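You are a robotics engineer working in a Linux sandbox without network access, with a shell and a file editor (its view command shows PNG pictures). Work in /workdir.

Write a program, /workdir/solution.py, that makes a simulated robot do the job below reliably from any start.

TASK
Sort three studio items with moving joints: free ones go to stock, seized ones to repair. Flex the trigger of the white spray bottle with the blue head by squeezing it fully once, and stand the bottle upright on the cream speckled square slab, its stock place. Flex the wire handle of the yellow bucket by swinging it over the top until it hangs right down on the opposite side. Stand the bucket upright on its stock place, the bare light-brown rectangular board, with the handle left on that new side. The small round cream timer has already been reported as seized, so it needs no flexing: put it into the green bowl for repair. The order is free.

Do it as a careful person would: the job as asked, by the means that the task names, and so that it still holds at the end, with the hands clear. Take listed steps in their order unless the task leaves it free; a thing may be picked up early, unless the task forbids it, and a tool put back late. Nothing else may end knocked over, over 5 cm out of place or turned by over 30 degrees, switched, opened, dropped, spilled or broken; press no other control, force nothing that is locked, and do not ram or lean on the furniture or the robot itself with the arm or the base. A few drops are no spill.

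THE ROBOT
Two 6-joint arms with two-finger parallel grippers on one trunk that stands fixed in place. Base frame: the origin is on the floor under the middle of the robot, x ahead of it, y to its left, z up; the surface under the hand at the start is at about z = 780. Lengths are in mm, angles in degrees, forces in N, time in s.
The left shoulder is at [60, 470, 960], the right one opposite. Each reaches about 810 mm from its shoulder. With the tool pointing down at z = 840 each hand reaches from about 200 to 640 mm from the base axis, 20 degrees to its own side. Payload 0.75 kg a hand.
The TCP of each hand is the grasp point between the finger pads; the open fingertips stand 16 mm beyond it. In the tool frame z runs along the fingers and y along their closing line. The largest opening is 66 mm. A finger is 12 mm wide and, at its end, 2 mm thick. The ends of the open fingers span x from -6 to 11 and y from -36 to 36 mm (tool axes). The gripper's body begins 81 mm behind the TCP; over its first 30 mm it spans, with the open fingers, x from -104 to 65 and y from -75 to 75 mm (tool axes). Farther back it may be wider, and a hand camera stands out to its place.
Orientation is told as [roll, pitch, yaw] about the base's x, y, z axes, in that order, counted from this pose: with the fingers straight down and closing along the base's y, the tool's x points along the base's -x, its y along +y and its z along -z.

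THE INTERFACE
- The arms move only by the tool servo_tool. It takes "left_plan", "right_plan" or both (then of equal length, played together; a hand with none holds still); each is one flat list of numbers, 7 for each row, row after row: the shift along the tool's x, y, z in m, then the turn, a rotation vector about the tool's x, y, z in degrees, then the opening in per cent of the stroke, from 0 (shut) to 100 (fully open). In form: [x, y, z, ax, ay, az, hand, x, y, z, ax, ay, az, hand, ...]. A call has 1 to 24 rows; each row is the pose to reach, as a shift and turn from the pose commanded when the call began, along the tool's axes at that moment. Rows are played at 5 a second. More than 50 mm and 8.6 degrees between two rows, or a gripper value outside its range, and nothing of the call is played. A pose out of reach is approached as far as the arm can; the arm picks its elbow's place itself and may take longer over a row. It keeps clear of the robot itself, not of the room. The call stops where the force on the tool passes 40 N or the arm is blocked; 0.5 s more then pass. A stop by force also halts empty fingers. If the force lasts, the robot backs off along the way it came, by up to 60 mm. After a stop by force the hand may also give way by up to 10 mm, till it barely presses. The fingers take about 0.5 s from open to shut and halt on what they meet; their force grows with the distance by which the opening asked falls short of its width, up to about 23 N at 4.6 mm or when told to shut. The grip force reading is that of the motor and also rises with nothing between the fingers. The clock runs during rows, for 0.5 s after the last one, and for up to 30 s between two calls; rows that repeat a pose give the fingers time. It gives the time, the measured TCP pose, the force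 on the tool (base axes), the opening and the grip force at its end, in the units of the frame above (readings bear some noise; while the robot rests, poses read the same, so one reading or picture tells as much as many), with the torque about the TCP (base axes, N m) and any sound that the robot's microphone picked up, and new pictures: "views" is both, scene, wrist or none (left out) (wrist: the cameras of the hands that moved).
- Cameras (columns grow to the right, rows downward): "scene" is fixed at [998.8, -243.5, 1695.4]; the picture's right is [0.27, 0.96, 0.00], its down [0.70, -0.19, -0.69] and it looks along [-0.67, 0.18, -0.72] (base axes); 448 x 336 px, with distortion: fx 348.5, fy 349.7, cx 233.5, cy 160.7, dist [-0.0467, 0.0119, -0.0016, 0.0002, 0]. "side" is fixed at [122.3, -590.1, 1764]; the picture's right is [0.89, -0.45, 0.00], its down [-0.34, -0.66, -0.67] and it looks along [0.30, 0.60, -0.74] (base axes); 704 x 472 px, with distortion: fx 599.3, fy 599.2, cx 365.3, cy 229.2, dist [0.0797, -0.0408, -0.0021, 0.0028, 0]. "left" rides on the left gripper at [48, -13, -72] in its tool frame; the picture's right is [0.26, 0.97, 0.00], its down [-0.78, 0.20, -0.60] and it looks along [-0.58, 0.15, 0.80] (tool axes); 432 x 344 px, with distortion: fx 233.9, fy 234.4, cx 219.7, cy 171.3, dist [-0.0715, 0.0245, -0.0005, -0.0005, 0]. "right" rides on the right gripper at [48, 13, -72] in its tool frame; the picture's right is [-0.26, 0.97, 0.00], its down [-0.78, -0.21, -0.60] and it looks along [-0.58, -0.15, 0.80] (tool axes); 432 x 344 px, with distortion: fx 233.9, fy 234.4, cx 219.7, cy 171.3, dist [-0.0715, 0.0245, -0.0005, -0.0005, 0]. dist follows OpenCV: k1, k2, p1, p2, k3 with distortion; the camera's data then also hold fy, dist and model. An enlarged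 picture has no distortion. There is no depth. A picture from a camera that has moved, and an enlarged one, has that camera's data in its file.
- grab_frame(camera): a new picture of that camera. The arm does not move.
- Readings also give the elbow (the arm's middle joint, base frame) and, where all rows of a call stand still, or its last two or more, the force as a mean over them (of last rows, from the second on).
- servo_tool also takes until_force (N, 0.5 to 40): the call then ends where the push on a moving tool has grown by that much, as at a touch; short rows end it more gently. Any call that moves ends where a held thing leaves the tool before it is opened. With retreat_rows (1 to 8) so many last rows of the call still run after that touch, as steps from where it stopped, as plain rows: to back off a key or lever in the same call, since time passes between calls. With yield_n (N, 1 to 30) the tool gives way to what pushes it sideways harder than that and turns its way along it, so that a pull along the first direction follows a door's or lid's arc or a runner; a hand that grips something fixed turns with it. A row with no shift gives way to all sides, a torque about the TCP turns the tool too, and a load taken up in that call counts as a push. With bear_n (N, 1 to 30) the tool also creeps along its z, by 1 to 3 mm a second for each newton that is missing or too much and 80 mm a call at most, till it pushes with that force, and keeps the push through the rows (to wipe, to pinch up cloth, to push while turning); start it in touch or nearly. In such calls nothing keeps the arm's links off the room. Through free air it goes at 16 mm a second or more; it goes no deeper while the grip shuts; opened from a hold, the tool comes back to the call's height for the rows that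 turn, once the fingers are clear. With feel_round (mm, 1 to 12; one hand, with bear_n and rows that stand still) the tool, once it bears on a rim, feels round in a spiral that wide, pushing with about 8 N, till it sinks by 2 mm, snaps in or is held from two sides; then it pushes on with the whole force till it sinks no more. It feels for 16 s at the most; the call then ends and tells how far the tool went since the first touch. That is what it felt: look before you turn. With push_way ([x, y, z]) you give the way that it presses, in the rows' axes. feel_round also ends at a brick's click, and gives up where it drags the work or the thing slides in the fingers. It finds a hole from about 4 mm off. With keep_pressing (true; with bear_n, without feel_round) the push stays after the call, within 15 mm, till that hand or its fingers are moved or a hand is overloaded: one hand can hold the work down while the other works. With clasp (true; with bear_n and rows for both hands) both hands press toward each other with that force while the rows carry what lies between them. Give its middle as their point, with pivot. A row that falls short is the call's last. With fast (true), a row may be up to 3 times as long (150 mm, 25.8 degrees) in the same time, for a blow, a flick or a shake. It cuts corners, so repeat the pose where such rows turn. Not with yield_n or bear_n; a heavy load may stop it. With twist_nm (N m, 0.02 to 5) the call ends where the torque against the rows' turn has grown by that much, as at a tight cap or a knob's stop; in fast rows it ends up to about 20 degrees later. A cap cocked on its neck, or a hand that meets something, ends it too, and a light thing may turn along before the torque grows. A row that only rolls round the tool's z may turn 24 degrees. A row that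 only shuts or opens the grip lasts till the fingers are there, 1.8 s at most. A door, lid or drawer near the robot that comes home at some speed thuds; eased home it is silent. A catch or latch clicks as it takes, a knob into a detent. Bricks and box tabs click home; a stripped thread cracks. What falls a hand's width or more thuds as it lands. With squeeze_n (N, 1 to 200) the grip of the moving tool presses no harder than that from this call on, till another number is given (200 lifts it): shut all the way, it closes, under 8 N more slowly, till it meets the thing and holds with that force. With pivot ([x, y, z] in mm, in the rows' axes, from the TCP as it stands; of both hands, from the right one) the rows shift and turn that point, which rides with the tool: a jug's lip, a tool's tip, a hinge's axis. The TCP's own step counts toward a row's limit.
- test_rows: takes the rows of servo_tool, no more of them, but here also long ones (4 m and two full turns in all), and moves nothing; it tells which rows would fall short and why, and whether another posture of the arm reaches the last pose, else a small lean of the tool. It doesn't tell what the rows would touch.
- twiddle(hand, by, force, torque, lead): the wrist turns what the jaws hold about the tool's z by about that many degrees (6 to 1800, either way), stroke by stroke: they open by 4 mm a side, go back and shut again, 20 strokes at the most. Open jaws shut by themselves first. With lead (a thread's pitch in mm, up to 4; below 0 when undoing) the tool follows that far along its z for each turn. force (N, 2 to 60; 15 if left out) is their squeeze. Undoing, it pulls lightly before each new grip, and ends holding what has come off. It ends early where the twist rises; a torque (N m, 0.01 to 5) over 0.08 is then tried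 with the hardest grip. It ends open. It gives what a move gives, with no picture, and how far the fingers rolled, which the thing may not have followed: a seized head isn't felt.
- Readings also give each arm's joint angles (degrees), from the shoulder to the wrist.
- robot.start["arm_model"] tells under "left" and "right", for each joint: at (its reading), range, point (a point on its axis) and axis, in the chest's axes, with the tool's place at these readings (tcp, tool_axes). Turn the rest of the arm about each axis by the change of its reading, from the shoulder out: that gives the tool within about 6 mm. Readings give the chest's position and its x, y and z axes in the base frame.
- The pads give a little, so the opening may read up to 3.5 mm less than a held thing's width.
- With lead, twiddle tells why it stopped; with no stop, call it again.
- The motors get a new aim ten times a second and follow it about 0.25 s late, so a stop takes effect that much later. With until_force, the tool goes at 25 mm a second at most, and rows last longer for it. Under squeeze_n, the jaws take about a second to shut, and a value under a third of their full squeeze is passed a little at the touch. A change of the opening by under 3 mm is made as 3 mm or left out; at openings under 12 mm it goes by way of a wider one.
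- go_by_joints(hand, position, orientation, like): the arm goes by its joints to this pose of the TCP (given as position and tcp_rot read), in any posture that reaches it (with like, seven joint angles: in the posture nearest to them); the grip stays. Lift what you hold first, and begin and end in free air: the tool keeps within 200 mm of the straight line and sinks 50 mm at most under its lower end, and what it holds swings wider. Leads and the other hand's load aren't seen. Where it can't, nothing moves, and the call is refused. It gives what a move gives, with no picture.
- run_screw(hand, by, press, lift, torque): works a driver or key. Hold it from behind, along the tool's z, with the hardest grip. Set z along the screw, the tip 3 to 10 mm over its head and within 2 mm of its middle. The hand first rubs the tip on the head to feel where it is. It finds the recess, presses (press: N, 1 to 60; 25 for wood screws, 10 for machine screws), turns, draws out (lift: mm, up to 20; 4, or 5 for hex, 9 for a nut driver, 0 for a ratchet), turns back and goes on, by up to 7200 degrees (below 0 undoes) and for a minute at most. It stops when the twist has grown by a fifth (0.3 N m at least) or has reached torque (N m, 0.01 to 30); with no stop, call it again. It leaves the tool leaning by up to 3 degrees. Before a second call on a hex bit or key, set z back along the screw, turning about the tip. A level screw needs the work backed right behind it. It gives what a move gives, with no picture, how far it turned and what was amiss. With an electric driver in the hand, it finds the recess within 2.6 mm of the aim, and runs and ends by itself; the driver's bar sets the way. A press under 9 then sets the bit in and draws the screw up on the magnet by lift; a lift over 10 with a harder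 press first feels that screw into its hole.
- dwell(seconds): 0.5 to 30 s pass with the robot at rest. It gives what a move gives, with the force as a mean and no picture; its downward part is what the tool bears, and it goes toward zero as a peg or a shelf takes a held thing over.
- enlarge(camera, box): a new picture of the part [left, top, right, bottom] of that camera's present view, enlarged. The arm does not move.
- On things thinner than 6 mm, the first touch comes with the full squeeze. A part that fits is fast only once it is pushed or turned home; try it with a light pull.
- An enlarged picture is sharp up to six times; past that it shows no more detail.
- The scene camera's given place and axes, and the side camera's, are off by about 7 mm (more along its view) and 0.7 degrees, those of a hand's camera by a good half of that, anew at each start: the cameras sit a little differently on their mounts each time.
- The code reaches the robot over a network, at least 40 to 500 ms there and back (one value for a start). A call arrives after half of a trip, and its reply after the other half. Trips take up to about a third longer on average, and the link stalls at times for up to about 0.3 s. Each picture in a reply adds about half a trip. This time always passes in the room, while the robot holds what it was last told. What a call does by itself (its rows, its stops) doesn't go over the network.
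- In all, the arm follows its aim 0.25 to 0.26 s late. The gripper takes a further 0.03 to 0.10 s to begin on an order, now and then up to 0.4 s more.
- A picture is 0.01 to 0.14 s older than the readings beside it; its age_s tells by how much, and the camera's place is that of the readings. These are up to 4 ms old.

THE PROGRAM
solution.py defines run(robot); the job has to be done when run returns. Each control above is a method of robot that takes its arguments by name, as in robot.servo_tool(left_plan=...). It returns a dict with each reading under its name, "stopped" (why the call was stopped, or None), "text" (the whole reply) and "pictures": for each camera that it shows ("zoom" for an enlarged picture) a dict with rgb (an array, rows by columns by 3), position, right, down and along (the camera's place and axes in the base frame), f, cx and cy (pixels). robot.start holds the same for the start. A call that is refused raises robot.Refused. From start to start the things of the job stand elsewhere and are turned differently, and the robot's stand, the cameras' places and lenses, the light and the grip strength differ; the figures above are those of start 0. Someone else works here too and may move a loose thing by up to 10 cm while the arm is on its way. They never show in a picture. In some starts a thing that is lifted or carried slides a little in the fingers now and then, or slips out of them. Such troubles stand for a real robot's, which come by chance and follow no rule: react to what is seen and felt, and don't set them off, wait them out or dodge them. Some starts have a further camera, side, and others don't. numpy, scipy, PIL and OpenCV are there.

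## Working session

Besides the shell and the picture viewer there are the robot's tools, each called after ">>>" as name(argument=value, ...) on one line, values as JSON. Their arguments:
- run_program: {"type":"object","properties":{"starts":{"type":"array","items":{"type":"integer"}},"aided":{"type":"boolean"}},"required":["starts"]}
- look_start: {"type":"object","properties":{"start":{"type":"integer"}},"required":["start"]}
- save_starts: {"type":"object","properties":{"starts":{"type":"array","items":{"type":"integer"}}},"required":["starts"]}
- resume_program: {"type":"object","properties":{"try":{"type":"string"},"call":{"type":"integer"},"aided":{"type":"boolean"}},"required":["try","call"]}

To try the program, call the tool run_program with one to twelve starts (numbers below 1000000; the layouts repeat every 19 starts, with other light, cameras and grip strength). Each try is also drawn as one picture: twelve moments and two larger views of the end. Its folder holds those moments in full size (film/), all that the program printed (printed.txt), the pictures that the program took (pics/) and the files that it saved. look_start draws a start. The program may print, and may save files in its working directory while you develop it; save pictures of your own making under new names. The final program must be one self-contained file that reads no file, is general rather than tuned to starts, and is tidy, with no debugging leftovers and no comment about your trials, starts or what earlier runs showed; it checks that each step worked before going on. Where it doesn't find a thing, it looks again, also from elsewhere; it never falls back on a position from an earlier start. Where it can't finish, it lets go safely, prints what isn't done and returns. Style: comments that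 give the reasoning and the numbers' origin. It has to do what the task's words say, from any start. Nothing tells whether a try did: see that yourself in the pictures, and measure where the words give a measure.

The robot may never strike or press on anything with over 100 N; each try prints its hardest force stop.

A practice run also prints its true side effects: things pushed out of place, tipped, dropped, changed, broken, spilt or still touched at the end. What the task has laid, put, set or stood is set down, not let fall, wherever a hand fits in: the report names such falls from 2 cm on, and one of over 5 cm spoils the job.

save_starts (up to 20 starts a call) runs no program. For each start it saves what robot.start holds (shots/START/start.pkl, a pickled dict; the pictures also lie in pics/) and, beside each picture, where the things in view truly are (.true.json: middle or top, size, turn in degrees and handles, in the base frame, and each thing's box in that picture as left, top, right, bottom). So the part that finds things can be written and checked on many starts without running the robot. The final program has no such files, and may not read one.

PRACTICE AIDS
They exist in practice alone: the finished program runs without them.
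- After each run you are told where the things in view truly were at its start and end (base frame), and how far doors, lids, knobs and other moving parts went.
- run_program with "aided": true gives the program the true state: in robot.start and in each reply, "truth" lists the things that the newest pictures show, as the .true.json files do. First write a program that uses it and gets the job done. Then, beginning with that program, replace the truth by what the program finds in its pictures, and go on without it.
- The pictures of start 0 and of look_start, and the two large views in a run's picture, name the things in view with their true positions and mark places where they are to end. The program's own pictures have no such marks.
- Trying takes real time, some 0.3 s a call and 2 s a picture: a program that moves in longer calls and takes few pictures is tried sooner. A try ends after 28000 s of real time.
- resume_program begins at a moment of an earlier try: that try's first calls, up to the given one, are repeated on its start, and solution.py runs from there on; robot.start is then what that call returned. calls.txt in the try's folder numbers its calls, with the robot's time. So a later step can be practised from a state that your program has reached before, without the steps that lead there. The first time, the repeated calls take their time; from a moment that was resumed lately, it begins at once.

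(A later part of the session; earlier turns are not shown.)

>>> run_program(starts=[345,346,347,348,349,350,351,352,353,354,355,356], aided=true)

```text
start 345: the program ran to its end; ended at 354 s after 321 calls; force stops 0; side effects: none; picture: runs/058_start345/film.png
truly, at the start (base frame, mm): kitchen timer middle [402.0, 219.0, 797.0], turned 73.0 degrees; scrap bowl middle [354.0, 460.0, 806.0], turned 117.0 degrees; reclaim bucket handle middle [347.0, -240.0, 1018.0], turned to 93.0 degrees (shut 93.0, open -93.0); trigger of the water sprayer middle [570.0, 92.0, 939.0], turned to -0.0 degrees (shut 0.0, open 22.0); water sprayer middle [570.0, 63.0, 882.0], turned -90.0 degrees; kiln shelf middle [553.0, 335.0, 785.0], turned -97.0 degrees; reclaim bucket middle [480.0, -240.0, 912.0], turned -90.0 degrees; spare board middle [400.0, 20.0, 783.0], turned -90.0 degrees; dial middle [402.0, 219.0, 828.0], turned to 0.0 degrees (shut 0.0, open 355.0)
truly, at the end (base frame, mm): kitchen timer middle [354.0, 462.0, 804.0], turned 107.0 degrees; scrap bowl middle [353.0, 460.0, 806.0], turned 117.0 degrees; reclaim bucket handle middle [505.0, -61.0, 1025.0], turned to -93.0 degrees (shut 93.0, open -93.0); trigger of the water sprayer middle [552.0, 381.0, 949.0], turned to -0.0 degrees (shut 0.0, open 22.0); water sprayer middle [551.0, 351.0, 892.0], turned -90.0 degrees; kiln shelf middle [553.0, 335.0, 785.0], turned -97.0 degrees; reclaim bucket middle [395.0, 13.0, 919.0], turned -124.0 degrees; spare board middle [400.0, 20.0, 783.0], turned -90.0 degrees; dial middle [354.0, 462.0, 835.0], turned to 0.0 degrees (shut 0.0, open 355.0)
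truly, parts that move: reclaim bucket handle turns from 93 (shut) to -93 (open) degrees: 93 at the start, -93 to 93 on the way, -93 at the end; trigger of the water sprayer turns from 0 (shut) to 22 (open) degrees: -0 at the start, -0 to 22 on the way, -0 at the end; dial turns from 0 (shut) to 355 (open) degrees: 0 at the start, 0 to 0 on the way, 0 at the end
done: timer into the bowl
done: spray bottle flexed and on the slab
done: bucket handle swung over and bucket on the board

start 346: the program ran to its end; ended at 407 s after 329 calls; force stops 0; side effects: none; picture: runs/058_start346/film.png
truly, at the start (base frame, mm): kitchen timer middle [393.0, 163.0, 797.0], turned -102.0 degrees; scrap bowl middle [353.0, 393.0, 806.0], turned -71.0 degrees; reclaim bucket handle middle [347.0, -290.0, 1018.0], turned to 93.0 degrees (shut 93.0, open -93.0); trigger of the water sprayer middle [570.0, 42.0, 939.0], turned to -0.0 degrees (shut 0.0, open 22.0); water sprayer middle [570.0, 13.0, 882.0], turned -90.0 degrees; kiln shelf middle [545.0, 250.0, 785.0], turned -4.0 degrees; reclaim bucket middle [480.0, -290.0, 912.0], turned -90.0 degrees; spare board middle [400.0, -30.0, 783.0], turned -90.0 degrees
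truly, at the end (base frame, mm): kitchen timer middle [353.0, 391.0, 804.0], turned -85.0 degrees; scrap bowl middle [351.0, 393.0, 806.0], turned -71.0 degrees; reclaim bucket handle middle [519.0, -101.0, 1025.0], turned to -93.0 degrees (shut 93.0, open -93.0); trigger of the water sprayer middle [548.0, 291.0, 949.0], turned to -0.0 degrees (shut 0.0, open 22.0); water sprayer middle [545.0, 262.0, 892.0], turned -95.0 degrees; kiln shelf middle [545.0, 250.0, 785.0], turned -4.0 degrees; reclaim bucket middle [402.0, -38.0, 919.0], turned -118.0 degrees; spare board middle [400.0, -30.0, 783.0], turned -90.0 degrees; dial middle [353.0, 391.0, 835.0], turned to 0.0 degrees (shut 0.0, open 355.0)
truly, parts that move: reclaim bucket handle turns from 93 (shut) to -93 (open) degrees: 93 at the start, -93 to 93 on the way, -93 at the end; trigger of the water sprayer turns from 0 (shut) to 22 (open) degrees: -0 at the start, -0 to 22 on the way, -0 at the end; dial turns from 0 (shut) to 355 (open) degrees: 0 at the start, 0 to 0 on the way, 0 at the end
timer into the bowl: the timer is no longer where it was; looking again
done: timer into the bowl
done: spray bottle flexed and on the slab
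done: bucket handle swung over and bucket on the board

start 347: the program ran to its end; ended at 290 s after 312 calls; force stops 0; side effects: none; picture: runs/058_start347/film.png
truly, at the start (base frame, mm): kitchen timer middle [313.0, 160.0, 797.0], turned 102.0 degrees; scrap bowl middle [373.0, 400.0, 806.0], turned 15.0 degrees; reclaim bucket handle middle [347.0, -290.0, 1018.0], turned to 93.0 degrees (shut 93.0, open -93.0); trigger of the water sprayer middle [570.0, 42.0, 939.0], turned to -0.0 degrees (shut 0.0, open 22.0); water sprayer middle [570.0, 13.0, 882.0], turned -90.0 degrees; kiln shelf middle [510.0, 220.0, 785.0], turned -90.0 degrees; reclaim bucket middle [480.0, -290.0, 912.0], turned -90.0 degrees; spare board middle [400.0, -30.0, 783.0], turned -90.0 degrees
truly, at the end (base frame, mm): kitchen timer middle [374.0, 404.0, 804.0], turned 142.0 degrees; scrap bowl middle [372.0, 401.0, 806.0], turned 15.0 degrees; reclaim bucket handle middle [519.0, -78.0, 1025.0], turned to -93.0 degrees (shut 93.0, open -93.0); trigger of the water sprayer middle [507.0, 272.0, 949.0], turned to -0.0 degrees (shut 0.0, open 22.0); water sprayer middle [508.0, 243.0, 892.0], turned -89.0 degrees; kiln shelf middle [510.0, 220.0, 785.0], turned -90.0 degrees; reclaim bucket middle [396.0, -28.0, 919.0], turned -112.0 degrees; spare board middle [400.0, -30.0, 783.0], turned -90.0 degrees; dial middle [374.0, 404.0, 835.0], turned to 0.0 degrees (shut 0.0, open 355.0)
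truly, parts that move: reclaim bucket handle turns from 93 (shut) to -93 (open) degrees: 93 at the start, -93 to 93 on the way, -93 at the end; trigger of the water sprayer turns from 0 (shut) to 22 (open) degrees: -0 at the start, -0 to 22 on the way, -0 at the end; dial turns from 0 (shut) to 355 (open) degrees: 0 at the start, 0 to 0 on the way, 0 at the end
done: timer into the bowl
done: spray bottle flexed and on the slab
done: bucket handle swung over and bucket on the board

start 348: the program ran to its end; ended at 290 s after 305 calls; force stops 0; side effects: none; picture: runs/058_start348/film.png
truly, at the start (base frame, mm): kitchen timer middle [320.0, 220.0, 797.0], turned 49.0 degrees; scrap bowl middle [294.0, 367.0, 806.0], turned 178.0 degrees; reclaim bucket handle middle [297.0, -240.0, 1018.0], turned to 93.0 degrees (shut 93.0, open -93.0); trigger of the water sprayer middle [520.0, 103.0, 939.0], turned to -0.0 degrees (shut 0.0, open 22.0); water sprayer middle [521.0, 74.0, 882.0], turned -87.0 degrees; kiln shelf middle [490.0, 301.0, 785.0], turned 104.0 degrees; reclaim bucket middle [430.0, -240.0, 912.0], turned -90.0 degrees; spare board middle [350.0, 20.0, 783.0], turned -90.0 degrees; dial middle [320.0, 220.0, 828.0], turned to 0.0 degrees (shut 0.0, open 355.0); pat of clay middle [553.0, -496.0, 800.0], turned -2.0 degrees; pat of clay middle [553.0, -400.0, 800.0], turned -90.0 degrees
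truly, at the end (base frame, mm): kitchen timer middle [291.0, 370.0, 804.0], turned 69.0 degrees; scrap bowl middle [293.0, 368.0, 806.0], turned 178.0 degrees; reclaim bucket handle middle [425.0, -82.0, 1025.0], turned to -93.0 degrees (shut 93.0, open -93.0); trigger of the water sprayer middle [490.0, 344.0, 949.0], turned to -0.0 degrees (shut 0.0, open 22.0); water sprayer middle [492.0, 315.0, 892.0], turned -87.0 degrees; kiln shelf middle [490.0, 301.0, 785.0], turned 104.0 degrees; reclaim bucket middle [360.0, 34.0, 919.0], turned -151.0 degrees; spare board middle [350.0, 20.0, 783.0], turned -90.0 degrees; dial middle [291.0, 370.0, 835.0], turned to 0.0 degrees (shut 0.0, open 355.0); pat of clay middle [553.0, -496.0, 800.0], turned -2.0 degrees; pat of clay middle [553.0, -400.0, 800.0], turned -90.0 degrees
truly, parts that move: reclaim bucket handle turns from 93 (shut) to -93 (open) degrees: 93 at the start, -93 to 93 on the way, -93 at the end; trigger of the water sprayer turns from 0 (shut) to 22 (open) degrees: -0 at the start, -0 to 22 on the way, -0 at the end; dial turns from 0 (shut) to 355 (open) degrees: 0 at the start, 0 to 0 on the way, 0 at the end
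(no side camera)
done: timer into the bowl
done: spray bottle flexed and on the slab
bucket handle swung over and bucket on the board: the bucket is no longer where it was; looking again
done: bucket handle swung over and bucket on the board

start 349: the program ran to its end; ended at 387 s after 394 calls; force stops 2, the hardest at 40 N; side effects: none; picture: runs/058_start349/film.png
truly, at the start (base frame, mm): kitchen timer middle [390.0, 110.0, 797.0], turned -169.0 degrees; scrap bowl middle [387.0, 283.0, 806.0], turned 55.0 degrees; reclaim bucket handle middle [397.0, -340.0, 1018.0], turned to 93.0 degrees (shut 93.0, open -93.0); trigger of the water sprayer middle [624.0, -41.0, 939.0], turned to -0.0 degrees (shut 0.0, open 22.0); water sprayer middle [624.0, -70.0, 882.0], turned -90.0 degrees; kiln shelf middle [605.0, 189.0, 785.0], turned 8.0 degrees; reclaim bucket middle [530.0, -340.0, 912.0], turned -90.0 degrees; spare board middle [450.0, -80.0, 783.0], turned -90.0 degrees
truly, at the end (base frame, mm): kitchen timer middle [390.0, 285.0, 804.0], turned -150.0 degrees; scrap bowl middle [387.0, 283.0, 806.0], turned 55.0 degrees; reclaim bucket handle middle [553.0, -155.0, 1025.0], turned to -93.0 degrees (shut 93.0, open -93.0); trigger of the water sprayer middle [606.0, 238.0, 949.0], turned to -0.0 degrees (shut 0.0, open 22.0); water sprayer middle [605.0, 209.0, 892.0], turned -91.0 degrees; kiln shelf middle [605.0, 189.0, 785.0], turned 8.0 degrees; reclaim bucket middle [445.0, -78.0, 919.0], turned -125.0 degrees; spare board middle [450.0, -80.0, 783.0], turned -90.0 degrees; dial middle [390.0, 285.0, 835.0], turned to 0.0 degrees (shut 0.0, open 355.0)
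truly, parts that move: reclaim bucket handle turns from 93 (shut) to -93 (open) degrees: 93 at the start, -93 to 93 on the way, -93 at the end; trigger of the water sprayer turns from 0 (shut) to 22 (open) degrees: -0 at the start, -0 to 22 on the way, -0 at the end; dial turns from 0 (shut) to 355 (open) degrees: 0 at the start, 0 to 0 on the way, 0 at the end
done: timer into the bowl
done: spray bottle flexed and on the slab
bucket handle swung over and bucket on the board: the right arm was stopped: stopped in row 4 (right hand): the force on the tool passed its limit at 40 N (the readings are from after the stop); the commanded pose is now the measured one; looking again
done: bucket handle swung over and bucket on the board

start 350: the program ran to its end; ended at 270 s after 267 calls; force stops 0; side effects: none; picture: runs/058_start350/film.png
truly, at the start (base frame, mm): kitchen timer middle [363.0, 283.0, 797.0], turned 42.0 degrees; scrap bowl middle [445.0, 443.0, 806.0], turned 1.0 degrees; reclaim bucket handle middle [347.0, -240.0, 1018.0], turned to 93.0 degrees (shut 93.0, open -93.0); trigger of the water sprayer middle [570.0, 92.0, 939.0], turned to -0.0 degrees (shut 0.0, open 22.0); water sprayer middle [570.0, 63.0, 882.0], turned -90.0 degrees; kiln shelf middle [510.0, 270.0, 785.0], turned -90.0 degrees; reclaim bucket middle [480.0, -240.0, 912.0], turned -90.0 degrees; spare board middle [400.0, 20.0, 783.0], turned -90.0 degrees; dial middle [363.0, 283.0, 828.0], turned to 0.0 degrees (shut 0.0, open 355.0)
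truly, at the end (base frame, mm): kitchen timer middle [444.0, 446.0, 804.0], turned 71.0 degrees; scrap bowl middle [444.0, 443.0, 806.0], turned 0.0 degrees; reclaim bucket handle middle [511.0, -47.0, 1025.0], turned to -93.0 degrees (shut 93.0, open -93.0); trigger of the water sprayer middle [510.0, 318.0, 949.0], turned to -0.0 degrees (shut 0.0, open 22.0); water sprayer middle [509.0, 288.0, 892.0], turned -90.0 degrees; kiln shelf middle [510.0, 270.0, 785.0], turned -90.0 degrees; reclaim bucket middle [395.0, 17.0, 919.0], turned -119.0 degrees; spare board middle [400.0, 20.0, 783.0], turned -90.0 degrees; dial middle [444.0, 446.0, 835.0], turned to 0.0 degrees (shut 0.0, open 355.0)
truly, parts that move: reclaim bucket handle turns from 93 (shut) to -93 (open) degrees: 93 at the start, -93 to 93 on the way, -93 at the end; trigger of the water sprayer turns from 0 (shut) to 22 (open) degrees: -0 at the start, -0 to 22 on the way, -0 at the end; dial turns from 0 (shut) to 355 (open) degrees: 0 at the start, 0 to 0 on the way, 0 at the end
(no side camera)
done: timer into the bowl
done: spray bottle flexed and on the slab
done: bucket handle swung over and bucket on the board

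start 351: the program ran to its end; ended at 443 s after 314 calls; force stops 0; side effects: none; picture: runs/058_start351/film.png
truly, at the start (base frame, mm): kitchen timer middle [273.0, 227.0, 797.0], turned 109.0 degrees; scrap bowl middle [302.0, 491.0, 806.0], turned 40.0 degrees; reclaim bucket handle middle [297.0, -240.0, 1018.0], turned to 93.0 degrees (shut 93.0, open -93.0); trigger of the water sprayer middle [520.0, 92.0, 939.0], turned to -0.0 degrees (shut 0.0, open 22.0); water sprayer middle [520.0, 63.0, 882.0], turned -90.0 degrees; kiln shelf middle [494.0, 289.0, 785.0], turned 87.0 degrees; reclaim bucket middle [430.0, -240.0, 912.0], turned -90.0 degrees; spare board middle [350.0, 20.0, 783.0], turned -90.0 degrees; dial middle [273.0, 227.0, 828.0], turned to 0.0 degrees (shut 0.0, open 355.0); pat of clay middle [553.0, -496.0, 800.0], turned -2.0 degrees; pat of clay middle [553.0, -400.0, 800.0], turned -90.0 degrees
truly, at the end (base frame, mm): kitchen timer middle [300.0, 490.0, 804.0], turned 159.0 degrees; scrap bowl middle [302.0, 491.0, 806.0], turned 40.0 degrees; reclaim bucket handle middle [473.0, -26.0, 1025.0], turned to -93.0 degrees (shut 93.0, open -93.0); trigger of the water sprayer middle [493.0, 331.0, 949.0], turned to -0.0 degrees (shut 0.0, open 22.0); water sprayer middle [493.0, 301.0, 892.0], turned -91.0 degrees; kiln shelf middle [494.0, 289.0, 785.0], turned 87.0 degrees; reclaim bucket middle [348.0, 20.0, 919.0], turned -110.0 degrees; spare board middle [350.0, 20.0, 783.0], turned -90.0 degrees; dial middle [300.0, 490.0, 835.0], turned to 0.3 degrees (shut 0.0, open 355.0); pat of clay middle [553.0, -496.0, 800.0], turned -2.0 degrees; pat of clay middle [553.0, -400.0, 800.0], turned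 -90.0 degrees
truly, parts that move: reclaim bucket handle turns from 93 (shut) to -93 (open) degrees: 93 at the start, -93 to 93 on the way, -93 at the end; trigger of the water sprayer turns from 0 (shut) to 22 (open) degrees: -0 at the start, -0 to 22 on the way, -0 at the end; dial turns from 0 (shut) to 355 (open) degrees: 0 at the start, 0 to 0.3 on the way, 0.3 at the end
(no side camera)
done: timer into the bowl
done: spray bottle flexed and on the slab
done: bucket handle swung over and bucket on the board

start 352: the program ran to its end; ended at 296 s after 261 calls; force stops 0; side effects: none; picture: runs/058_start352/film.png
truly, at the start (base frame, mm): kitchen timer middle [373.0, 285.0, 797.0], turned 162.0 degrees; scrap bowl middle [339.0, 500.0, 806.0], turned -101.0 degrees; reclaim bucket handle middle [297.0, -240.0, 1018.0], turned to 93.0 degrees (shut 93.0, open -93.0); trigger of the water sprayer middle [520.0, 92.0, 939.0], turned to -0.0 degrees (shut 0.0, open 22.0); water sprayer middle [520.0, 63.0, 882.0], turned -90.0 degrees; kiln shelf middle [527.0, 269.0, 785.0], turned 94.0 degrees; reclaim bucket middle [430.0, -240.0, 912.0], turned -90.0 degrees; spare board middle [350.0, 20.0, 783.0], turned -90.0 degrees; dial middle [373.0, 285.0, 828.0], turned to 0.0 degrees (shut 0.0, open 355.0); pat of clay middle [553.0, -496.0, 800.0], turned -2.0 degrees; pat of clay middle [553.0, -400.0, 800.0], turned -90.0 degrees
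truly, at the end (base frame, mm): kitchen timer middle [337.0, 500.0, 804.0], turned -161.0 degrees; scrap bowl middle [338.0, 500.0, 806.0], turned -101.0 degrees; reclaim bucket handle middle [477.0, -48.0, 1025.0], turned to -93.0 degrees (shut 93.0, open -93.0); trigger of the water sprayer middle [518.0, 330.0, 949.0], turned to -0.0 degrees (shut 0.0, open 22.0); water sprayer middle [522.0, 301.0, 892.0], turned -83.0 degrees; kiln shelf middle [534.0, 272.0, 785.0], turned 93.0 degrees; reclaim bucket middle [360.0, 16.0, 919.0], turned -119.0 degrees; spare board middle [350.0, 20.0, 783.0], turned -90.0 degrees; dial middle [337.0, 500.0, 835.0], turned to 0.0 degrees (shut 0.0, open 355.0); pat of clay middle [553.0, -496.0, 800.0], turned -2.0 degrees; pat of clay middle [553.0, -400.0, 800.0], turned -90.0 degrees
truly, parts that move: reclaim bucket handle turns from 93 (shut) to -93 (open) degrees: 93 at the start, -93 to 93 on the way, -93 at the end; trigger of the water sprayer turns from 0 (shut) to 22 (open) degrees: -0 at the start, -0 to 22 on the way, -0 at the end; dial turns from 0 (shut) to 355 (open) degrees: 0 at the start, 0 to 0 on the way, 0 at the end
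(no side camera)
done: timer into the bowl
done: spray bottle flexed and on the slab
done: bucket handle swung over and bucket on the board

start 353: the program ran to its end; ended at 554 s after 444 calls; force stops 0; side effects: none; picture: runs/058_start353/film.png
truly, at the start (base frame, mm): kitchen timer middle [267.0, 285.0, 797.0], turned -44.0 degrees; scrap bowl middle [271.0, 427.0, 806.0], turned 3.0 degrees; reclaim bucket handle middle [297.0, -190.0, 1018.0], turned to 93.0 degrees (shut 93.0, open -93.0); trigger of the water sprayer middle [520.0, 142.0, 939.0], turned to -0.0 degrees (shut 0.0, open 22.0); water sprayer middle [520.0, 113.0, 882.0], turned -90.0 degrees; kiln shelf middle [479.0, 397.0, 785.0], turned 160.0 degrees; reclaim bucket middle [430.0, -190.0, 912.0], turned -90.0 degrees; spare board middle [350.0, 70.0, 783.0], turned -90.0 degrees; dial middle [267.0, 285.0, 828.0], turned to 0.0 degrees (shut 0.0, open 355.0); pat of clay middle [553.0, -446.0, 800.0], turned -2.0 degrees
truly, at the end (base frame, mm): kitchen timer middle [271.0, 430.0, 804.0], turned -15.0 degrees; scrap bowl middle [270.0, 427.0, 806.0], turned 3.0 degrees; reclaim bucket handle middle [476.0, 112.0, 1025.0], turned to -93.0 degrees (shut 93.0, open -93.0); trigger of the water sprayer middle [470.0, 438.0, 949.0], turned to -0.0 degrees (shut 0.0, open 22.0); water sprayer middle [478.0, 410.0, 892.0], turned -73.0 degrees; kiln shelf middle [479.0, 397.0, 785.0], turned 160.0 degrees; reclaim bucket middle [350.0, 69.0, 919.0], turned -71.0 degrees; spare board middle [350.0, 70.0, 783.0], turned -90.0 degrees; dial middle [271.0, 430.0, 835.0], turned to 0.0 degrees (shut 0.0, open 355.0); pat of clay middle [553.0, -446.0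, 800.0], turned -2.0 degrees
truly, parts that move: reclaim bucket handle turns from 93 (shut) to -93 (open) degrees: 93 at the start, -93 to 93 on the way, -93 at the end; trigger of the water sprayer turns from 0 (shut) to 22 (open) degrees: -0 at the start, -0 to 22 on the way, -0 at the end; dial turns from 0 (shut) to 355 (open) degrees: 0 at the start, 0 to 0 on the way, 0 at the end
done: timer into the bowl
done: spray bottle flexed and on the slab
done: bucket handle swung over and bucket on the board

start 354: the program ran to its end; ended at 311 s after 287 calls; force stops 0; side effects: none; picture: runs/058_start354/film.png
truly, at the start (base frame, mm): kitchen timer middle [272.0, 221.0, 797.0], turned 138.0 degrees; scrap bowl middle [300.0, 360.0, 806.0], turned -90.0 degrees; reclaim bucket handle middle [297.0, -240.0, 1018.0], turned to 93.0 degrees (shut 93.0, open -93.0); trigger of the water sprayer middle [531.0, 71.0, 939.0], turned to -0.0 degrees (shut 0.0, open 22.0); water sprayer middle [528.0, 42.0, 882.0], turned -97.0 degrees; kiln shelf middle [499.0, 316.0, 785.0], turned 175.0 degrees; reclaim bucket middle [430.0, -240.0, 912.0], turned -90.0 degrees; spare board middle [350.0, 20.0, 783.0], turned -90.0 degrees; dial middle [272.0, 221.0, 828.0], turned to 0.0 degrees (shut 0.0, open 355.0); pat of clay middle [553.0, -496.0, 800.0], turned -2.0 degrees; pat of clay middle [553.0, -400.0, 800.0], turned -90.0 degrees
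truly, at the end (base frame, mm): kitchen timer middle [303.0, 361.0, 804.0], turned 164.0 degrees; scrap bowl middle [300.0, 360.0, 806.0], turned -90.0 degrees; reclaim bucket handle middle [473.0, -21.0, 1025.0], turned to -93.0 degrees (shut 93.0, open -93.0); trigger of the water sprayer middle [489.0, 357.0, 949.0], turned to -0.0 degrees (shut 0.0, open 22.0); water sprayer middle [495.0, 328.0, 892.0], turned -78.0 degrees; kiln shelf middle [499.0, 316.0, 785.0], turned 175.0 degrees; reclaim bucket middle [347.0, 20.0, 919.0], turned -108.0 degrees; spare board middle [350.0, 20.0, 783.0], turned -90.0 degrees; dial middle [303.0, 361.0, 835.0], turned to 0.0 degrees (shut 0.0, open 355.0); pat of clay middle [553.0, -496.0, 800.0], turned -2.0 degrees; pat of clay middle [553.0, -400.0, 800.0], turned -90.0 degrees
truly, parts that move: reclaim bucket handle turns from 93 (shut) to -93 (open) degrees: 93 at the start, -93 to 93 on the way, -93 at the end; trigger of the water sprayer turns from 0 (shut) to 22 (open) degrees: -0 at the start, -0 to 22 on the way, -0 at the end; dial turns from 0 (shut) to 355 (open) degrees: 0 at the start, 0 to 0 on the way, 0 at the end; left table drawer slides from 0 (shut) to 330 (open) mm: 0 at the start, 0 to 0 on the way, 0 at the end
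done: timer into the bowl
done: spray bottle flexed and on the slab
done: bucket handle swung over and bucket on the board

start 355: the program ran to its end; ended at 271 s after 290 calls; force stops 0; side effects: none; picture: runs/058_start355/film.png
truly, at the start (base frame, mm): kitchen timer middle [307.0, 208.0, 797.0], turned 171.0 degrees; scrap bowl middle [287.0, 426.0, 806.0], turned 15.0 degrees; reclaim bucket handle middle [297.0, -240.0, 1018.0], turned to 93.0 degrees (shut 93.0, open -93.0); trigger of the water sprayer middle [520.0, 92.0, 939.0], turned to -0.0 degrees (shut 0.0, open 22.0); water sprayer middle [520.0, 63.0, 882.0], turned -90.0 degrees; kiln shelf middle [534.0, 284.0, 785.0], turned -174.0 degrees; reclaim bucket middle [430.0, -240.0, 912.0], turned -90.0 degrees; spare board middle [350.0, 20.0, 783.0], turned -90.0 degrees; dial middle [307.0, 208.0, 828.0], turned to 0.0 degrees (shut 0.0, open 355.0); pat of clay middle [553.0, -496.0, 800.0], turned -2.0 degrees; pat of clay middle [553.0, -400.0, 800.0], turned -90.0 degrees
truly, at the end (base frame, mm): kitchen timer middle [287.0, 425.0, 804.0], turned -155.0 degrees; scrap bowl middle [287.0, 426.0, 806.0], turned 15.0 degrees; reclaim bucket handle middle [475.0, -44.0, 1025.0], turned to -93.0 degrees (shut 93.0, open -93.0); trigger of the water sprayer middle [537.0, 325.0, 949.0], turned to -0.0 degrees (shut 0.0, open 22.0); water sprayer middle [536.0, 295.0, 892.0], turned -92.0 degrees; kiln shelf middle [533.0, 284.0, 785.0], turned -174.0 degrees; reclaim bucket middle [359.0, 21.0, 919.0], turned -119.0 degrees; spare board middle [350.0, 20.0, 783.0], turned -90.0 degrees; dial middle [287.0, 425.0, 835.0], turned to 0.0 degrees (shut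 0.0, open 355.0); pat of clay middle [553.0, -496.0, 800.0], turned -2.0 degrees; pat of clay middle [553.0, -400.0, 800.0], turned -90.0 degrees
truly, parts that move: reclaim bucket handle turns from 93 (shut) to -93 (open) degrees: 93 at the start, -93 to 93 on the way, -93 at the end; trigger of the water sprayer turns from 0 (shut) to 22 (open) degrees: -0 at the start, -0 to 22 on the way, -0 at the end; dial turns from 0 (shut) to 355 (open) degrees: 0 at the start, 0 to 0 on the way, 0 at the end
done: timer into the bowl
done: spray bottle flexed and on the slab
done: bucket handle swung over and bucket on the board

start 356: the program ran to its end; ended at 424 s after 303 calls; force stops 0; side effects: none; picture: runs/058_start356/film.png
truly, at the start (base frame, mm): kitchen timer middle [300.0, 164.0, 797.0], turned -68.0 degrees; scrap bowl middle [350.0, 310.0, 806.0], turned -90.0 degrees; reclaim bucket handle middle [347.0, -290.0, 1018.0], turned to 93.0 degrees (shut 93.0, open -93.0); trigger of the water sprayer middle [570.0, 42.0, 939.0], turned to -0.0 degrees (shut 0.0, open 22.0); water sprayer middle [570.0, 13.0, 882.0], turned -90.0 degrees; kiln shelf middle [554.0, 264.0, 785.0], turned 83.0 degrees; reclaim bucket middle [480.0, -290.0, 912.0], turned -90.0 degrees; spare board middle [400.0, -30.0, 783.0], turned -90.0 degrees
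truly, at the end (base frame, mm): kitchen timer middle [349.0, 309.0, 804.0], turned -46.0 degrees; scrap bowl middle [351.0, 309.0, 806.0], turned -90.0 degrees; reclaim bucket handle middle [496.0, -126.0, 1025.0], turned to -93.0 degrees (shut 93.0, open -93.0); trigger of the water sprayer middle [570.0, 42.0, 939.0], turned to -0.0 degrees (shut 0.0, open 22.0); water sprayer middle [570.0, 13.0, 882.0], turned -90.0 degrees; kiln shelf middle [554.0, 264.0, 785.0], turned 83.0 degrees; reclaim bucket middle [387.0, -50.0, 919.0], turned -125.0 degrees; spare board middle [400.0, -30.0, 783.0], turned -90.0 degrees; dial middle [349.0, 309.0, 835.0], turned to 0.0 degrees (shut 0.0, open 355.0)
truly, parts that move: reclaim bucket handle turns from 93 (shut) to -93 (open) degrees: 93 at the start, -93 to 93 on the way, -93 at the end; trigger of the water sprayer turns from 0 (shut) to 22 (open) degrees: -0 at the start, -0 to -0 on the way, -0 at the end; dial turns from 0 (shut) to 355 (open) degrees: 0 at the start, 0 to 0 on the way, 0 at the end
(no side camera)
done: timer into the bowl
spray bottle flexed and on the slab: the bottle is no longer where it was; looking again
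spray bottle flexed and on the slab: the bottle is no longer where it was; looking again
spray bottle flexed and on the slab: the bottle is no longer where it was; looking again
spray bottle flexed and on the slab: the bottle is no longer where it was; looking again
spray bottle flexed and on the slab: the bottle is no longer where it was; looking again
spray bottle flexed and on the slab: the bottle is no longer where it was; looking again
spray bottle flexed and on the slab: the bottle is no longer where it was; looking again
spray bottle flexed and on the slab: the bottle is no longer where it was; looking again
NOT done: spray bottle flexed and on the slab
done: bucket handle swung over and bucket on the board
```

```bash
cd /workdir; ls; ls runs | tail -15; wc -l dev/parts/*.py; cat runs/058_start356/log.txt | cut -c1-220 | head -150
```

```text
dev
pics
runs
shots
solution.py
start0
057_start342
057_start343
057_start344
058_start345
058_start346
058_start347
058_start348
058_start349
058_start350
058_start351
058_start352
058_start353
058_start354
058_start355
058_start356
    9 dev/parts/00_head.py
   99 dev/parts/10_geom.py
  103 dev/parts/20_shapes.py
  276 dev/parts/30_vision.py
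  101 dev/parts/40_track.py
  206 dev/parts/50_arm.py
  149 dev/parts/60_survey.py
  123 dev/parts/70_job.py
   86 dev/parts/72_timer.py
  199 dev/parts/74_bottle.py
  352 dev/parts/76_bucket.py
   31 dev/parts/90_run.py
 1734 total
2 0s   sight scene timer 0.99 [285.2 144.7 780.1   1.3] err [-14.8 -19.3]
4 0s   sight scene bowl 0.88 [335.1 292.5 780.3  -0. ] err [-14.9 -17.5]
6 0s   sight scene bottle 0.86 [561.6 -15.  780.1  90.5] err [ -8.4 -15. ]
8 0s   sight scene slab 0.94 [541.8 248.8 779.4  84. ] err [-12.2 -15.2]
10 0s   sight scene bucket 0.87 [ 473.9 -309.8  781.3   -4.4] err [ -6.1 -19.8]
14 0s   sight scene board 0.64 [389.1 -46.9 780.9   0.1] err [-10.9 -16.9]
16 0s confirm bowl True
18 0s   sight scene timer 0.98 [285.1 144.7 780.    1.1] err [-14.9 -19.3]
19 10s travel left p [247.  203.  999.7] q [ 55.  -5. 107.  -0.  78.  -0.] gap 66.0 grip 0.1 F [ 1.2 -1.2  6.2]
20 10s   track timer True [299.6 169.6 777.6 -55.3  -0.3  -2.3  -0.2] sup 0.81
22 11s   track timer True [301.1 168.5 779.6 -55.5  -0.6  -2.9  -0.1] sup 0.98
24 13s   track timer True [299.5 169.7 780.3 -55.2  -0.4  -2.4  -0.2] sup 0.97
30 19s   track timer True [299.8 169.8 780.5 -55.1  -0.4  -2.2  -0.2] sup 0.96
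30 19s close_in timer err [1.2 0.4 0.2]
35 23s   track timer True [300.  170.1 780.2 -55.   -0.6  -2.2  -0.3] sup 0.95
37 27s fingers left (0,) {} p [302.2 168.7 818.5] q [ 50.  22. 110.   2.  50.  -5.] gap 61.0 grip 26.3 F [-0.3  0.7  5.8]
40 31s picked ('timer', 62.0, 86.5) p [303.1 168.7 905.4] q [ 50.  13. 104.   1.  65.  -5.] gap 61.0 grip 26.0 F [ -2.    1.6 -11.8]
41 31s   TRUE timer [302. 165. 884. -68.   0.]
43 34s   TRUE timer [359. 308. 881. -46.   1.]
43 34s   track bowl True [348.4 311.9 780.6 -32.8  -0.2  -2.3  -0.3] sup 0.60
45 36s   TRUE timer [346. 312. 871. -45.   1.]
45 36s   track bowl True [348.9 312.8 780.4 -32.8   0.2  -2.6  -0.5] sup 0.65
48 43s STOP stopped in row 18 (left hand): the force on the tool changed by as much as was asked; the commanded pose now l
49 44s set_down level 823.4 p [350.5 311.3 826. ] q [ 28.  13. 123.   2.  45.  -6.] gap 61.0 grip 25.7 F [ 1.4 -2.3 -5.1]
50 44s   TRUE timer [349. 309. 804. -46.   0.]
51 47s fingers left (66.0,) {} p [350.4 311.4 826. ] q [ 28.  13. 123.   2.  45.  -6.] gap 66.0 grip 0.1 F [ 2.3 -1.5  0.4]
55 51s   track bowl True [347.9 311.5 780.8 -32.8   0.9  -2.3   0. ] sup 0.99
55 51s   track timer True [352.3 308.4 786.6 -32.9   0.6  -3.5  -0.4] sup 0.80
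57 55s travel left p [ 299.6  469.9 1156.5] q [ -0. -20.  91.   0. 109.  -0.] gap 66.0 grip 0.0 F [-1.  -0.2 -9.3]
57 55s PRINT done: timer into the bowl
59 55s confirm slab True
61 55s   sight scene bottle 0.87 [561.6 -15.  780.1  90.6] err [ -8.4 -15. ]
64 69s travel right p [436.8  -9.2 956. ] q [ 68.  41.  84.  81. -67. -55.] gap 66.0 grip 0.0 F [ -5.5 -15.8   3.9]
65 69s   track bottle False [561.6 -15.  780.1  90.6   0.    0.    0. ] sup 0.22
65 69s PRINT spray bottle flexed and on the slab: the bottle is no longer where it was; looking again
66 71s fingers right (66.0,) {} p [437.1  -8.5 956.8] q [ 68.  41.  84.  81. -67. -55.] gap 66.0 grip 0.1 F [ -4.8 -14.    2.8]
71 86s travel right p [ 297.4 -471.8 1161.2] q [ -1. -20.  91.   0. 109.  -1.] gap 66.0 grip 0.1 F [-6.5  1.5 -8.6]
73 86s confirm slab True
75 86s   sight scene bottle 0.86 [561.6 -15.  780.1  90.6] err [ -8.4 -15. ]
78 101s travel right p [439.5  -7.3 952.6] q [ 68.  41.  83.  82. -66. -56.] gap 66.0 grip 0.1 F [ -5.8 -16.2   3.4]
79 101s   track bottle False [561.6 -15.  780.1  90.6   0.    0.    0. ] sup 0.26
79 101s PRINT spray bottle flexed and on the slab: the bottle is no longer where it was; looking again
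80 103s fingers right (66.0,) {} p [439.5  -6.9 952.9] q [ 68.  41.  83.  82. -67. -56.] gap 66.0 grip 0.2 F [ -3.5 -12.5   3.6]
85 118s travel right p [ 295.4 -469.7 1161.9] q [ -0. -20.  91.   0. 109.  -0.] gap 66.0 grip 0.0 F [-7.3  1.1 -8.9]
87 118s confirm slab True
89 118s   sight scene bottle 0.86 [561.6 -15.  780.1  90.6] err [ -8.4 -15. ]
92 132s travel right p [437.4  -9.3 952.7] q [ 68.  41.  84.  82. -67. -55.] gap 66.0 grip 0.1 F [ -4.3 -16.1   2.7]
93 132s   track bottle False [561.6 -15.  780.1  90.6   0.    0.    0. ] sup 0.24
93 132s PRINT spray bottle flexed and on the slab: the bottle is no longer where it was; looking again
94 134s fingers right (66.0,) {} p [437.4  -8.9 952.9] q [ 68.  41.  84.  82. -67. -55.] gap 66.0 grip 0.1 F [ -4.6 -14.1   3.8]
99 148s travel right p [ 293.9 -470.8 1161.1] q [ -0. -21.  92.   0. 109.  -1.] gap 66.0 grip 0.1 F [-6.4  1.2 -8.1]
101 148s confirm slab True
103 148s   sight scene bottle 0.86 [561.6 -15.1 780.1  90.5] err [ -8.4 -15.1]
106 162s travel right p [439.6  -8.8 953.3] q [ 68.  41.  83.  82. -66. -56.] gap 66.0 grip 0.0 F [ -5.3 -12.5   3.1]
107 162s   track bottle False [561.6 -15.1 780.1  90.5   0.    0.    0. ] sup 0.25
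107 162s PRINT spray bottle flexed and on the slab: the bottle is no longer where it was; looking again
108 164s fingers right (66.0,) {} p [439.6  -8.4 953.4] q [ 68.  41.  83.  82. -66. -56.] gap 66.0 grip 0.0 F [ -4.2 -10.2   4.3]
113 179s travel right p [ 296.5 -470.5 1161. ] q [ -0. -20.  91.   0. 109.  -1.] gap 66.0 grip 0.0 F [ -8.3   0.1 -10.2]
115 179s confirm slab True
117 179s   sight scene bottle 0.86 [561.6 -15.  780.1  90.5] err [ -8.4 -15. ]
120 194s travel right p [439.3  -9.6 954. ] q [ 68.  41.  84.  82. -66. -55.] gap 66.0 grip 0.0 F [ -7.2 -14.7   3.5]
121 194s   track bottle False [561.6 -15.  780.1  90.5   0.    0.    0. ] sup 0.31
121 194s PRINT spray bottle flexed and on the slab: the bottle is no longer where it was; looking again
122 196s fingers right (66.0,) {} p [439.2  -9.2 954.2] q [ 68.  41.  84.  82. -66. -55.] gap 66.0 grip 0.2 F [ -4.6 -11.5   3.3]
127 211s travel right p [ 295.2 -469.6 1161.2] q [  0. -21.  91.   0. 109.  -0.] gap 66.0 grip 0.1 F [ -6.9   1.1 -11. ]
129 211s confirm slab True
131 211s   sight scene bottle 0.86 [561.6 -15.1 780.   90.6] err [ -8.4 -15.1]
134 225s travel right p [438.6  -9.9 953.7] q [ 68.  41.  84.  82. -66. -55.] gap 66.0 grip 0.1 F [ -6.2 -15.4   3.4]
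135 225s   track bottle False [561.6 -15.1 780.   90.6   0.    0.    0. ] sup 0.25
135 225s PRINT spray bottle flexed and on the slab: the bottle is no longer where it was; looking again
136 227s fingers right (66.0,) {} p [438.6  -9.4 953.9] q [ 68.  41.  84.  82. -66. -55.] gap 66.0 grip 0.1 F [ -5.6 -12.7   3.4]
141 242s travel right p [ 296.6 -470.1 1161.5] q [ -0. -20.  91.   0. 109.  -0.] gap 66.0 grip 0.0 F [-7.7  1.1 -9.2]
143 242s confirm slab True
145 242s   sight scene bottle 0.86 [561.6 -15.  780.1  90.5] err [ -8.4 -15. ]
148 256s travel right p [439.2  -9.3 953.9] q [ 68.  41.  84.  82. -66. -55.] gap 66.0 grip 0.1 F [ -5.4 -16.    4.5]
149 256s   track bottle False [561.6 -15.  780.1  90.5   0.    0.    0. ] sup 0.27
149 256s PRINT spray bottle flexed and on the slab: the bottle is no longer where it was; looking again
150 258s fingers right (66.0,) {} p [439.   -8.6 954.1] q [ 68.  41.  84.  82. -66. -55.] gap 66.0 grip 0.0 F [ -4.9 -13.8   3.5]
155 273s travel right p [ 297.8 -470.4 1160.1] q [ -0. -20.  91.   0. 109.  -0.] gap 66.0 grip 0.1 F [-5.7  1.  -7.8]
157 273s confirm slab True
159 273s   sight scene bottle 0.86 [561.7 -14.9 780.2  90.6] err [ -8.3 -14.9]
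162 286s travel right p [437.4  -8.1 954.4] q [ 68.  41.  84.  82. -67. -56.] gap 66.0 grip 0.0 F [ -5.3 -15.7   4.2]
163 286s   track bottle False [561.7 -14.9 780.2  90.6   0.    0.    0. ] sup 0.26
163 286s PRINT spray bottle flexed and on the slab: the bottle is no longer where it was; looking again
164 288s fingers right (66.0,) {} p [437.4  -7.8 954.7] q [ 68.  41.  84.  82. -67. -56.] gap 66.0 grip 0.0 F [ -4.4 -13.7   3.4]
169 303s travel right p [ 297.2 -469.6 1160.6] q [ -0. -20.  91.   0. 109.  -0.] gap 66.0 grip 0.1 F [-4.7  1.2 -6.6]
169 303s PRINT NOT done: spray bottle flexed and on the slab
171 303s confirm board True
173 303s   sight scene bucket 0.87 [ 473.8 -309.9  781.3   -4.6] err [ -6.2 -19.9]
174 309s travel right p [ 212.9 -269.5 1080.9] q [ 93. -18. 124. -55.  99.  15.] gap 66.0 grip 0.1 F [-0.5  5.2  3.8]
175 309s   track bucket True [ 485.5 -250.1  799.2    0.     2.2    5.7   -0.3] sup 0.84
175 309s match_handle -1 0.0 [0.89, 3.0, -93.0]
175 309s plan ('right', (array([ 473.8, -309.9,  781.3,    3. ]), 1, -15, -35, 'board', -35))
176 310s travel right p [ 209.5 -283.6 1087.2] q [ 95. -23. 127. -57.  99.  14.] gap 66.0 grip 0.1 F [-1.  10.   3.8]
177 310s   track bucket+h True [ 500.4 -254.7  799.9    3.1    1.1    3.6   -0.4] sup 0.49
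179 313s   track bucket+h True [ 491.2 -243.4  796.7    2.2    2.3    3.    -0.2] sup 0.49
181 314s   track bucket+h True [ 478.2 -247.5  797.2    2.9    2.8    3.6   -0.2] sup 0.57
184 317s   track bucket+h True [ 478.2 -246.4  796.2    2.9    3.2    3.8   -0.2] sup 0.61
187 319s   track bucket+h True [ 478.3 -246.   796.1    3.     3.3    3.9   -0.2] sup 0.58
187 319s close_in bucket err [-0.3 -0.1  0.6]
189 319s confirm bucket True
191 321s   track bucket+h True [ 478.2 -248.2  796.1    2.6    3.6    4.    -0.7] sup 0.62
193 324s   TRUE handle [84.3]
193 324s   follow -83: roller 0.89+0.78 d [-1.5  0.4] sw -83.7 rim 0.16 d [ 0.  -0.1  0.9] -> [ 477.8 -249.7  796.1    2.6    3.9    4.    -0.8]
195 326s   TRUE handle [73.3]
195 326s   follow -72: roller 0.65+0.77 d [-2.6  1. ] sw -72.2 rim 0.18 d [0.1 0.  0.1] -> [ 477.  -252.3  796.5    2.4    4.1    4.    -1. ]
197 328s   TRUE handle [69.9]
197 328s   follow -68: roller 0.67+0.80 d [-7.4 -1.9] sw -67.9 rim 0.07 d [-0.3  0.  -0.6] -> [ 478.8 -259.7  795.4    1.9    5.     4.    -2.2]
199 329s   TRUE bucket [ 479. -292.  912.  -88.    0.]
199 329s   follow -60: roller 0.30+0.33 d [-1.5  2.2] sw -64.1 rim 0.63 d [ 4.1 -2.1  3.5] -> [ 482.9 -261.8  798.9    2.     5.3    5.6   -1.3]
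200 331s fingers right (30.0,) {} p [ 353.3 -259.  1118.3] q [ 67. -13. 119. -74.  76.   1.] gap 30.0 grip 0.4 F [-1.   2.6 -6.6]
201 331s   TRUE handle [62.1]
203 333s   TRUE handle [55.7]
203 333s   follow -53: roller 0.69+0.84 d [-1.8 -8.1] sw -53.9 rim 0.00 d [0. 0. 0.] -> [ 489.1 -263.3  793.6    2.7    6.3    6.    -2.2]
205 335s   TRUE handle [48.6]
205 335s   follow -47: roller 0.71+0.81 d [-2.3 -0.1] sw -48.5 rim 0.05 d [1.8 0.1 2.1] -> [ 489.8 -265.6  794.     2.4    7.4    6.1   -2.5]
207 336s   TRUE handle [39.7]
207 336s   follow -40: roller 0.70+0.83 d [-5.7 -1.4] sw -41.2 rim 0.00 d [ 0. -0.  0.] -> [ 490.2 -271.3  792.3    1.5    7.9    6.2   -3. ]
209 338s   TRUE handle [31.7]
209 338s   follow -33: roller 0.69+0.79 d [-2.7 -3.7] sw -34.2 rim 0.00 d [-0. -0. -0.] -> [ 490.8 -274.   788.3    1.2    8.5    6.3   -3.5]
211 339s   TRUE handle [22.8]
211 339s   follow -27: roller 0.69+0.73 d [ 0.6 -6.3] sw -24.7 rim 0.05 d [0.2 0.  0.1] -> [ 490.2 -273.3  780.9    1.4    8.7    6.5   -3.8]
213 341s   TRUE handle [18.]
213 341s   follow -20: roller 0.60+0.72 d [-4.1 -2.2] sw -22.1 rim 0.32 d [-3.1 -0.1 -1.4] -> [ 487.3 -277.6  777.2    0.6    9.2    5.9   -4.1]
215 342s   TRUE bucket [ 476. -293.  912.  -87.    0.]
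215 342s   TRUE handle [9.2]
215 342s   follow -13: roller 0.61+0.75 d [-3.8 -4.2] sw -13.1 rim 0.57 d [-1.7  0.  -0.5] -> [ 483.4 -281.3  772.    -0.2    9.4    5.4   -4.9]
217 344s   TRUE handle [3.2]
217 344s   follow -7: roller 0.61+0.76 d [-5.5 -5.1] sw -5.6 rim 0.67 d [-0.8  0.  -0.1] -> [ 480.  -286.7  766.4   -1.2    8.8    5.3   -6.2]
219 346s   TRUE handle [-1.]
219 346s   follow 0: roller 0.61+0.73 d [ 2.7 -3.5] sw -1.3 rim 0.64 d [-0.3  0.  -0. ] -> [ 479.1 -284.   762.9   -0.7    8.7    5.3   -6.3]
222 348s   follow 0: roller 0.69+0.84 d [ 0.1 -0.5] sw -0.5 rim 0.67 d [-0.1  0.   0. ] -> [ 478.2 -283.9  762.5   -0.7    8.8    5.1   -6.1]
224 349s   follow 0: roller 0.70+0.84 d [ 0.  -0.1] sw -0.5 rim 0.64 d [-0.  0.  0.] -> [ 477.8 -283.9  762.4   -0.7    8.9    5.    -6.2]
226 349s confirm board True
228 353s fingers right (0,) {} p [ 476.5 -278.5 1152.9] q [  10.   -3.   89.   41.   63. -114.] gap 17.0 grip 25.5 F [ 8.5  0.8 -0.3]
231 356s picked ('handle', 18.0, np.float64(30.738348052288416)) p [ 476.3 -277.9 1184.1] q [  10.   -2.   82.   39.   68. -109.] gap 16.8 grip 25.9 F [-15.1  -1.  -14.6]
232 356s   TRUE bucket [ 474. -292.  944.  -86.    0.]
236 365s   TRUE bucket [ 384.  -36.  924. -119.    2.]
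236 365s   TRUE handle [-3.7]
241 365s   sight scene board 0.41 [393.9 -45.5 781.    0.6] err [ -6.1 -15.5]
241 365s confirm board True
243 365s hanging [-14.9  -8.1   0.   -2.5   3.    0. ]
246 370s   TRUE bucket [ 394.  -36.  922. -121.    1.]
251 370s   sight scene board 0.32 [387.2  82.5 781.1   3. ] err [-12.8 112.5]
251 370s confirm board True
253 370s hanging [-3.1 -1.2  0.   0.8  1.8  0. ]
255 375s STOP stopped in row 7 (right hand): the force on the tool changed by as much as was asked; the commanded pose now l
256 376s STOP stopped in row 3 (right hand): the force on the tool changed by as much as was asked; the commanded pose now l
257 377s set_down level 1159.5 p [ 393.4  -35.8 1182.9] q [ 64.   8.  76. -43.  51.  -2.] gap 16.8 grip 25.8 F [ -5.4 -11.8 -13.7]
258 377s   TRUE bucket [ 388.  -49.  920. -124.    0.]
```

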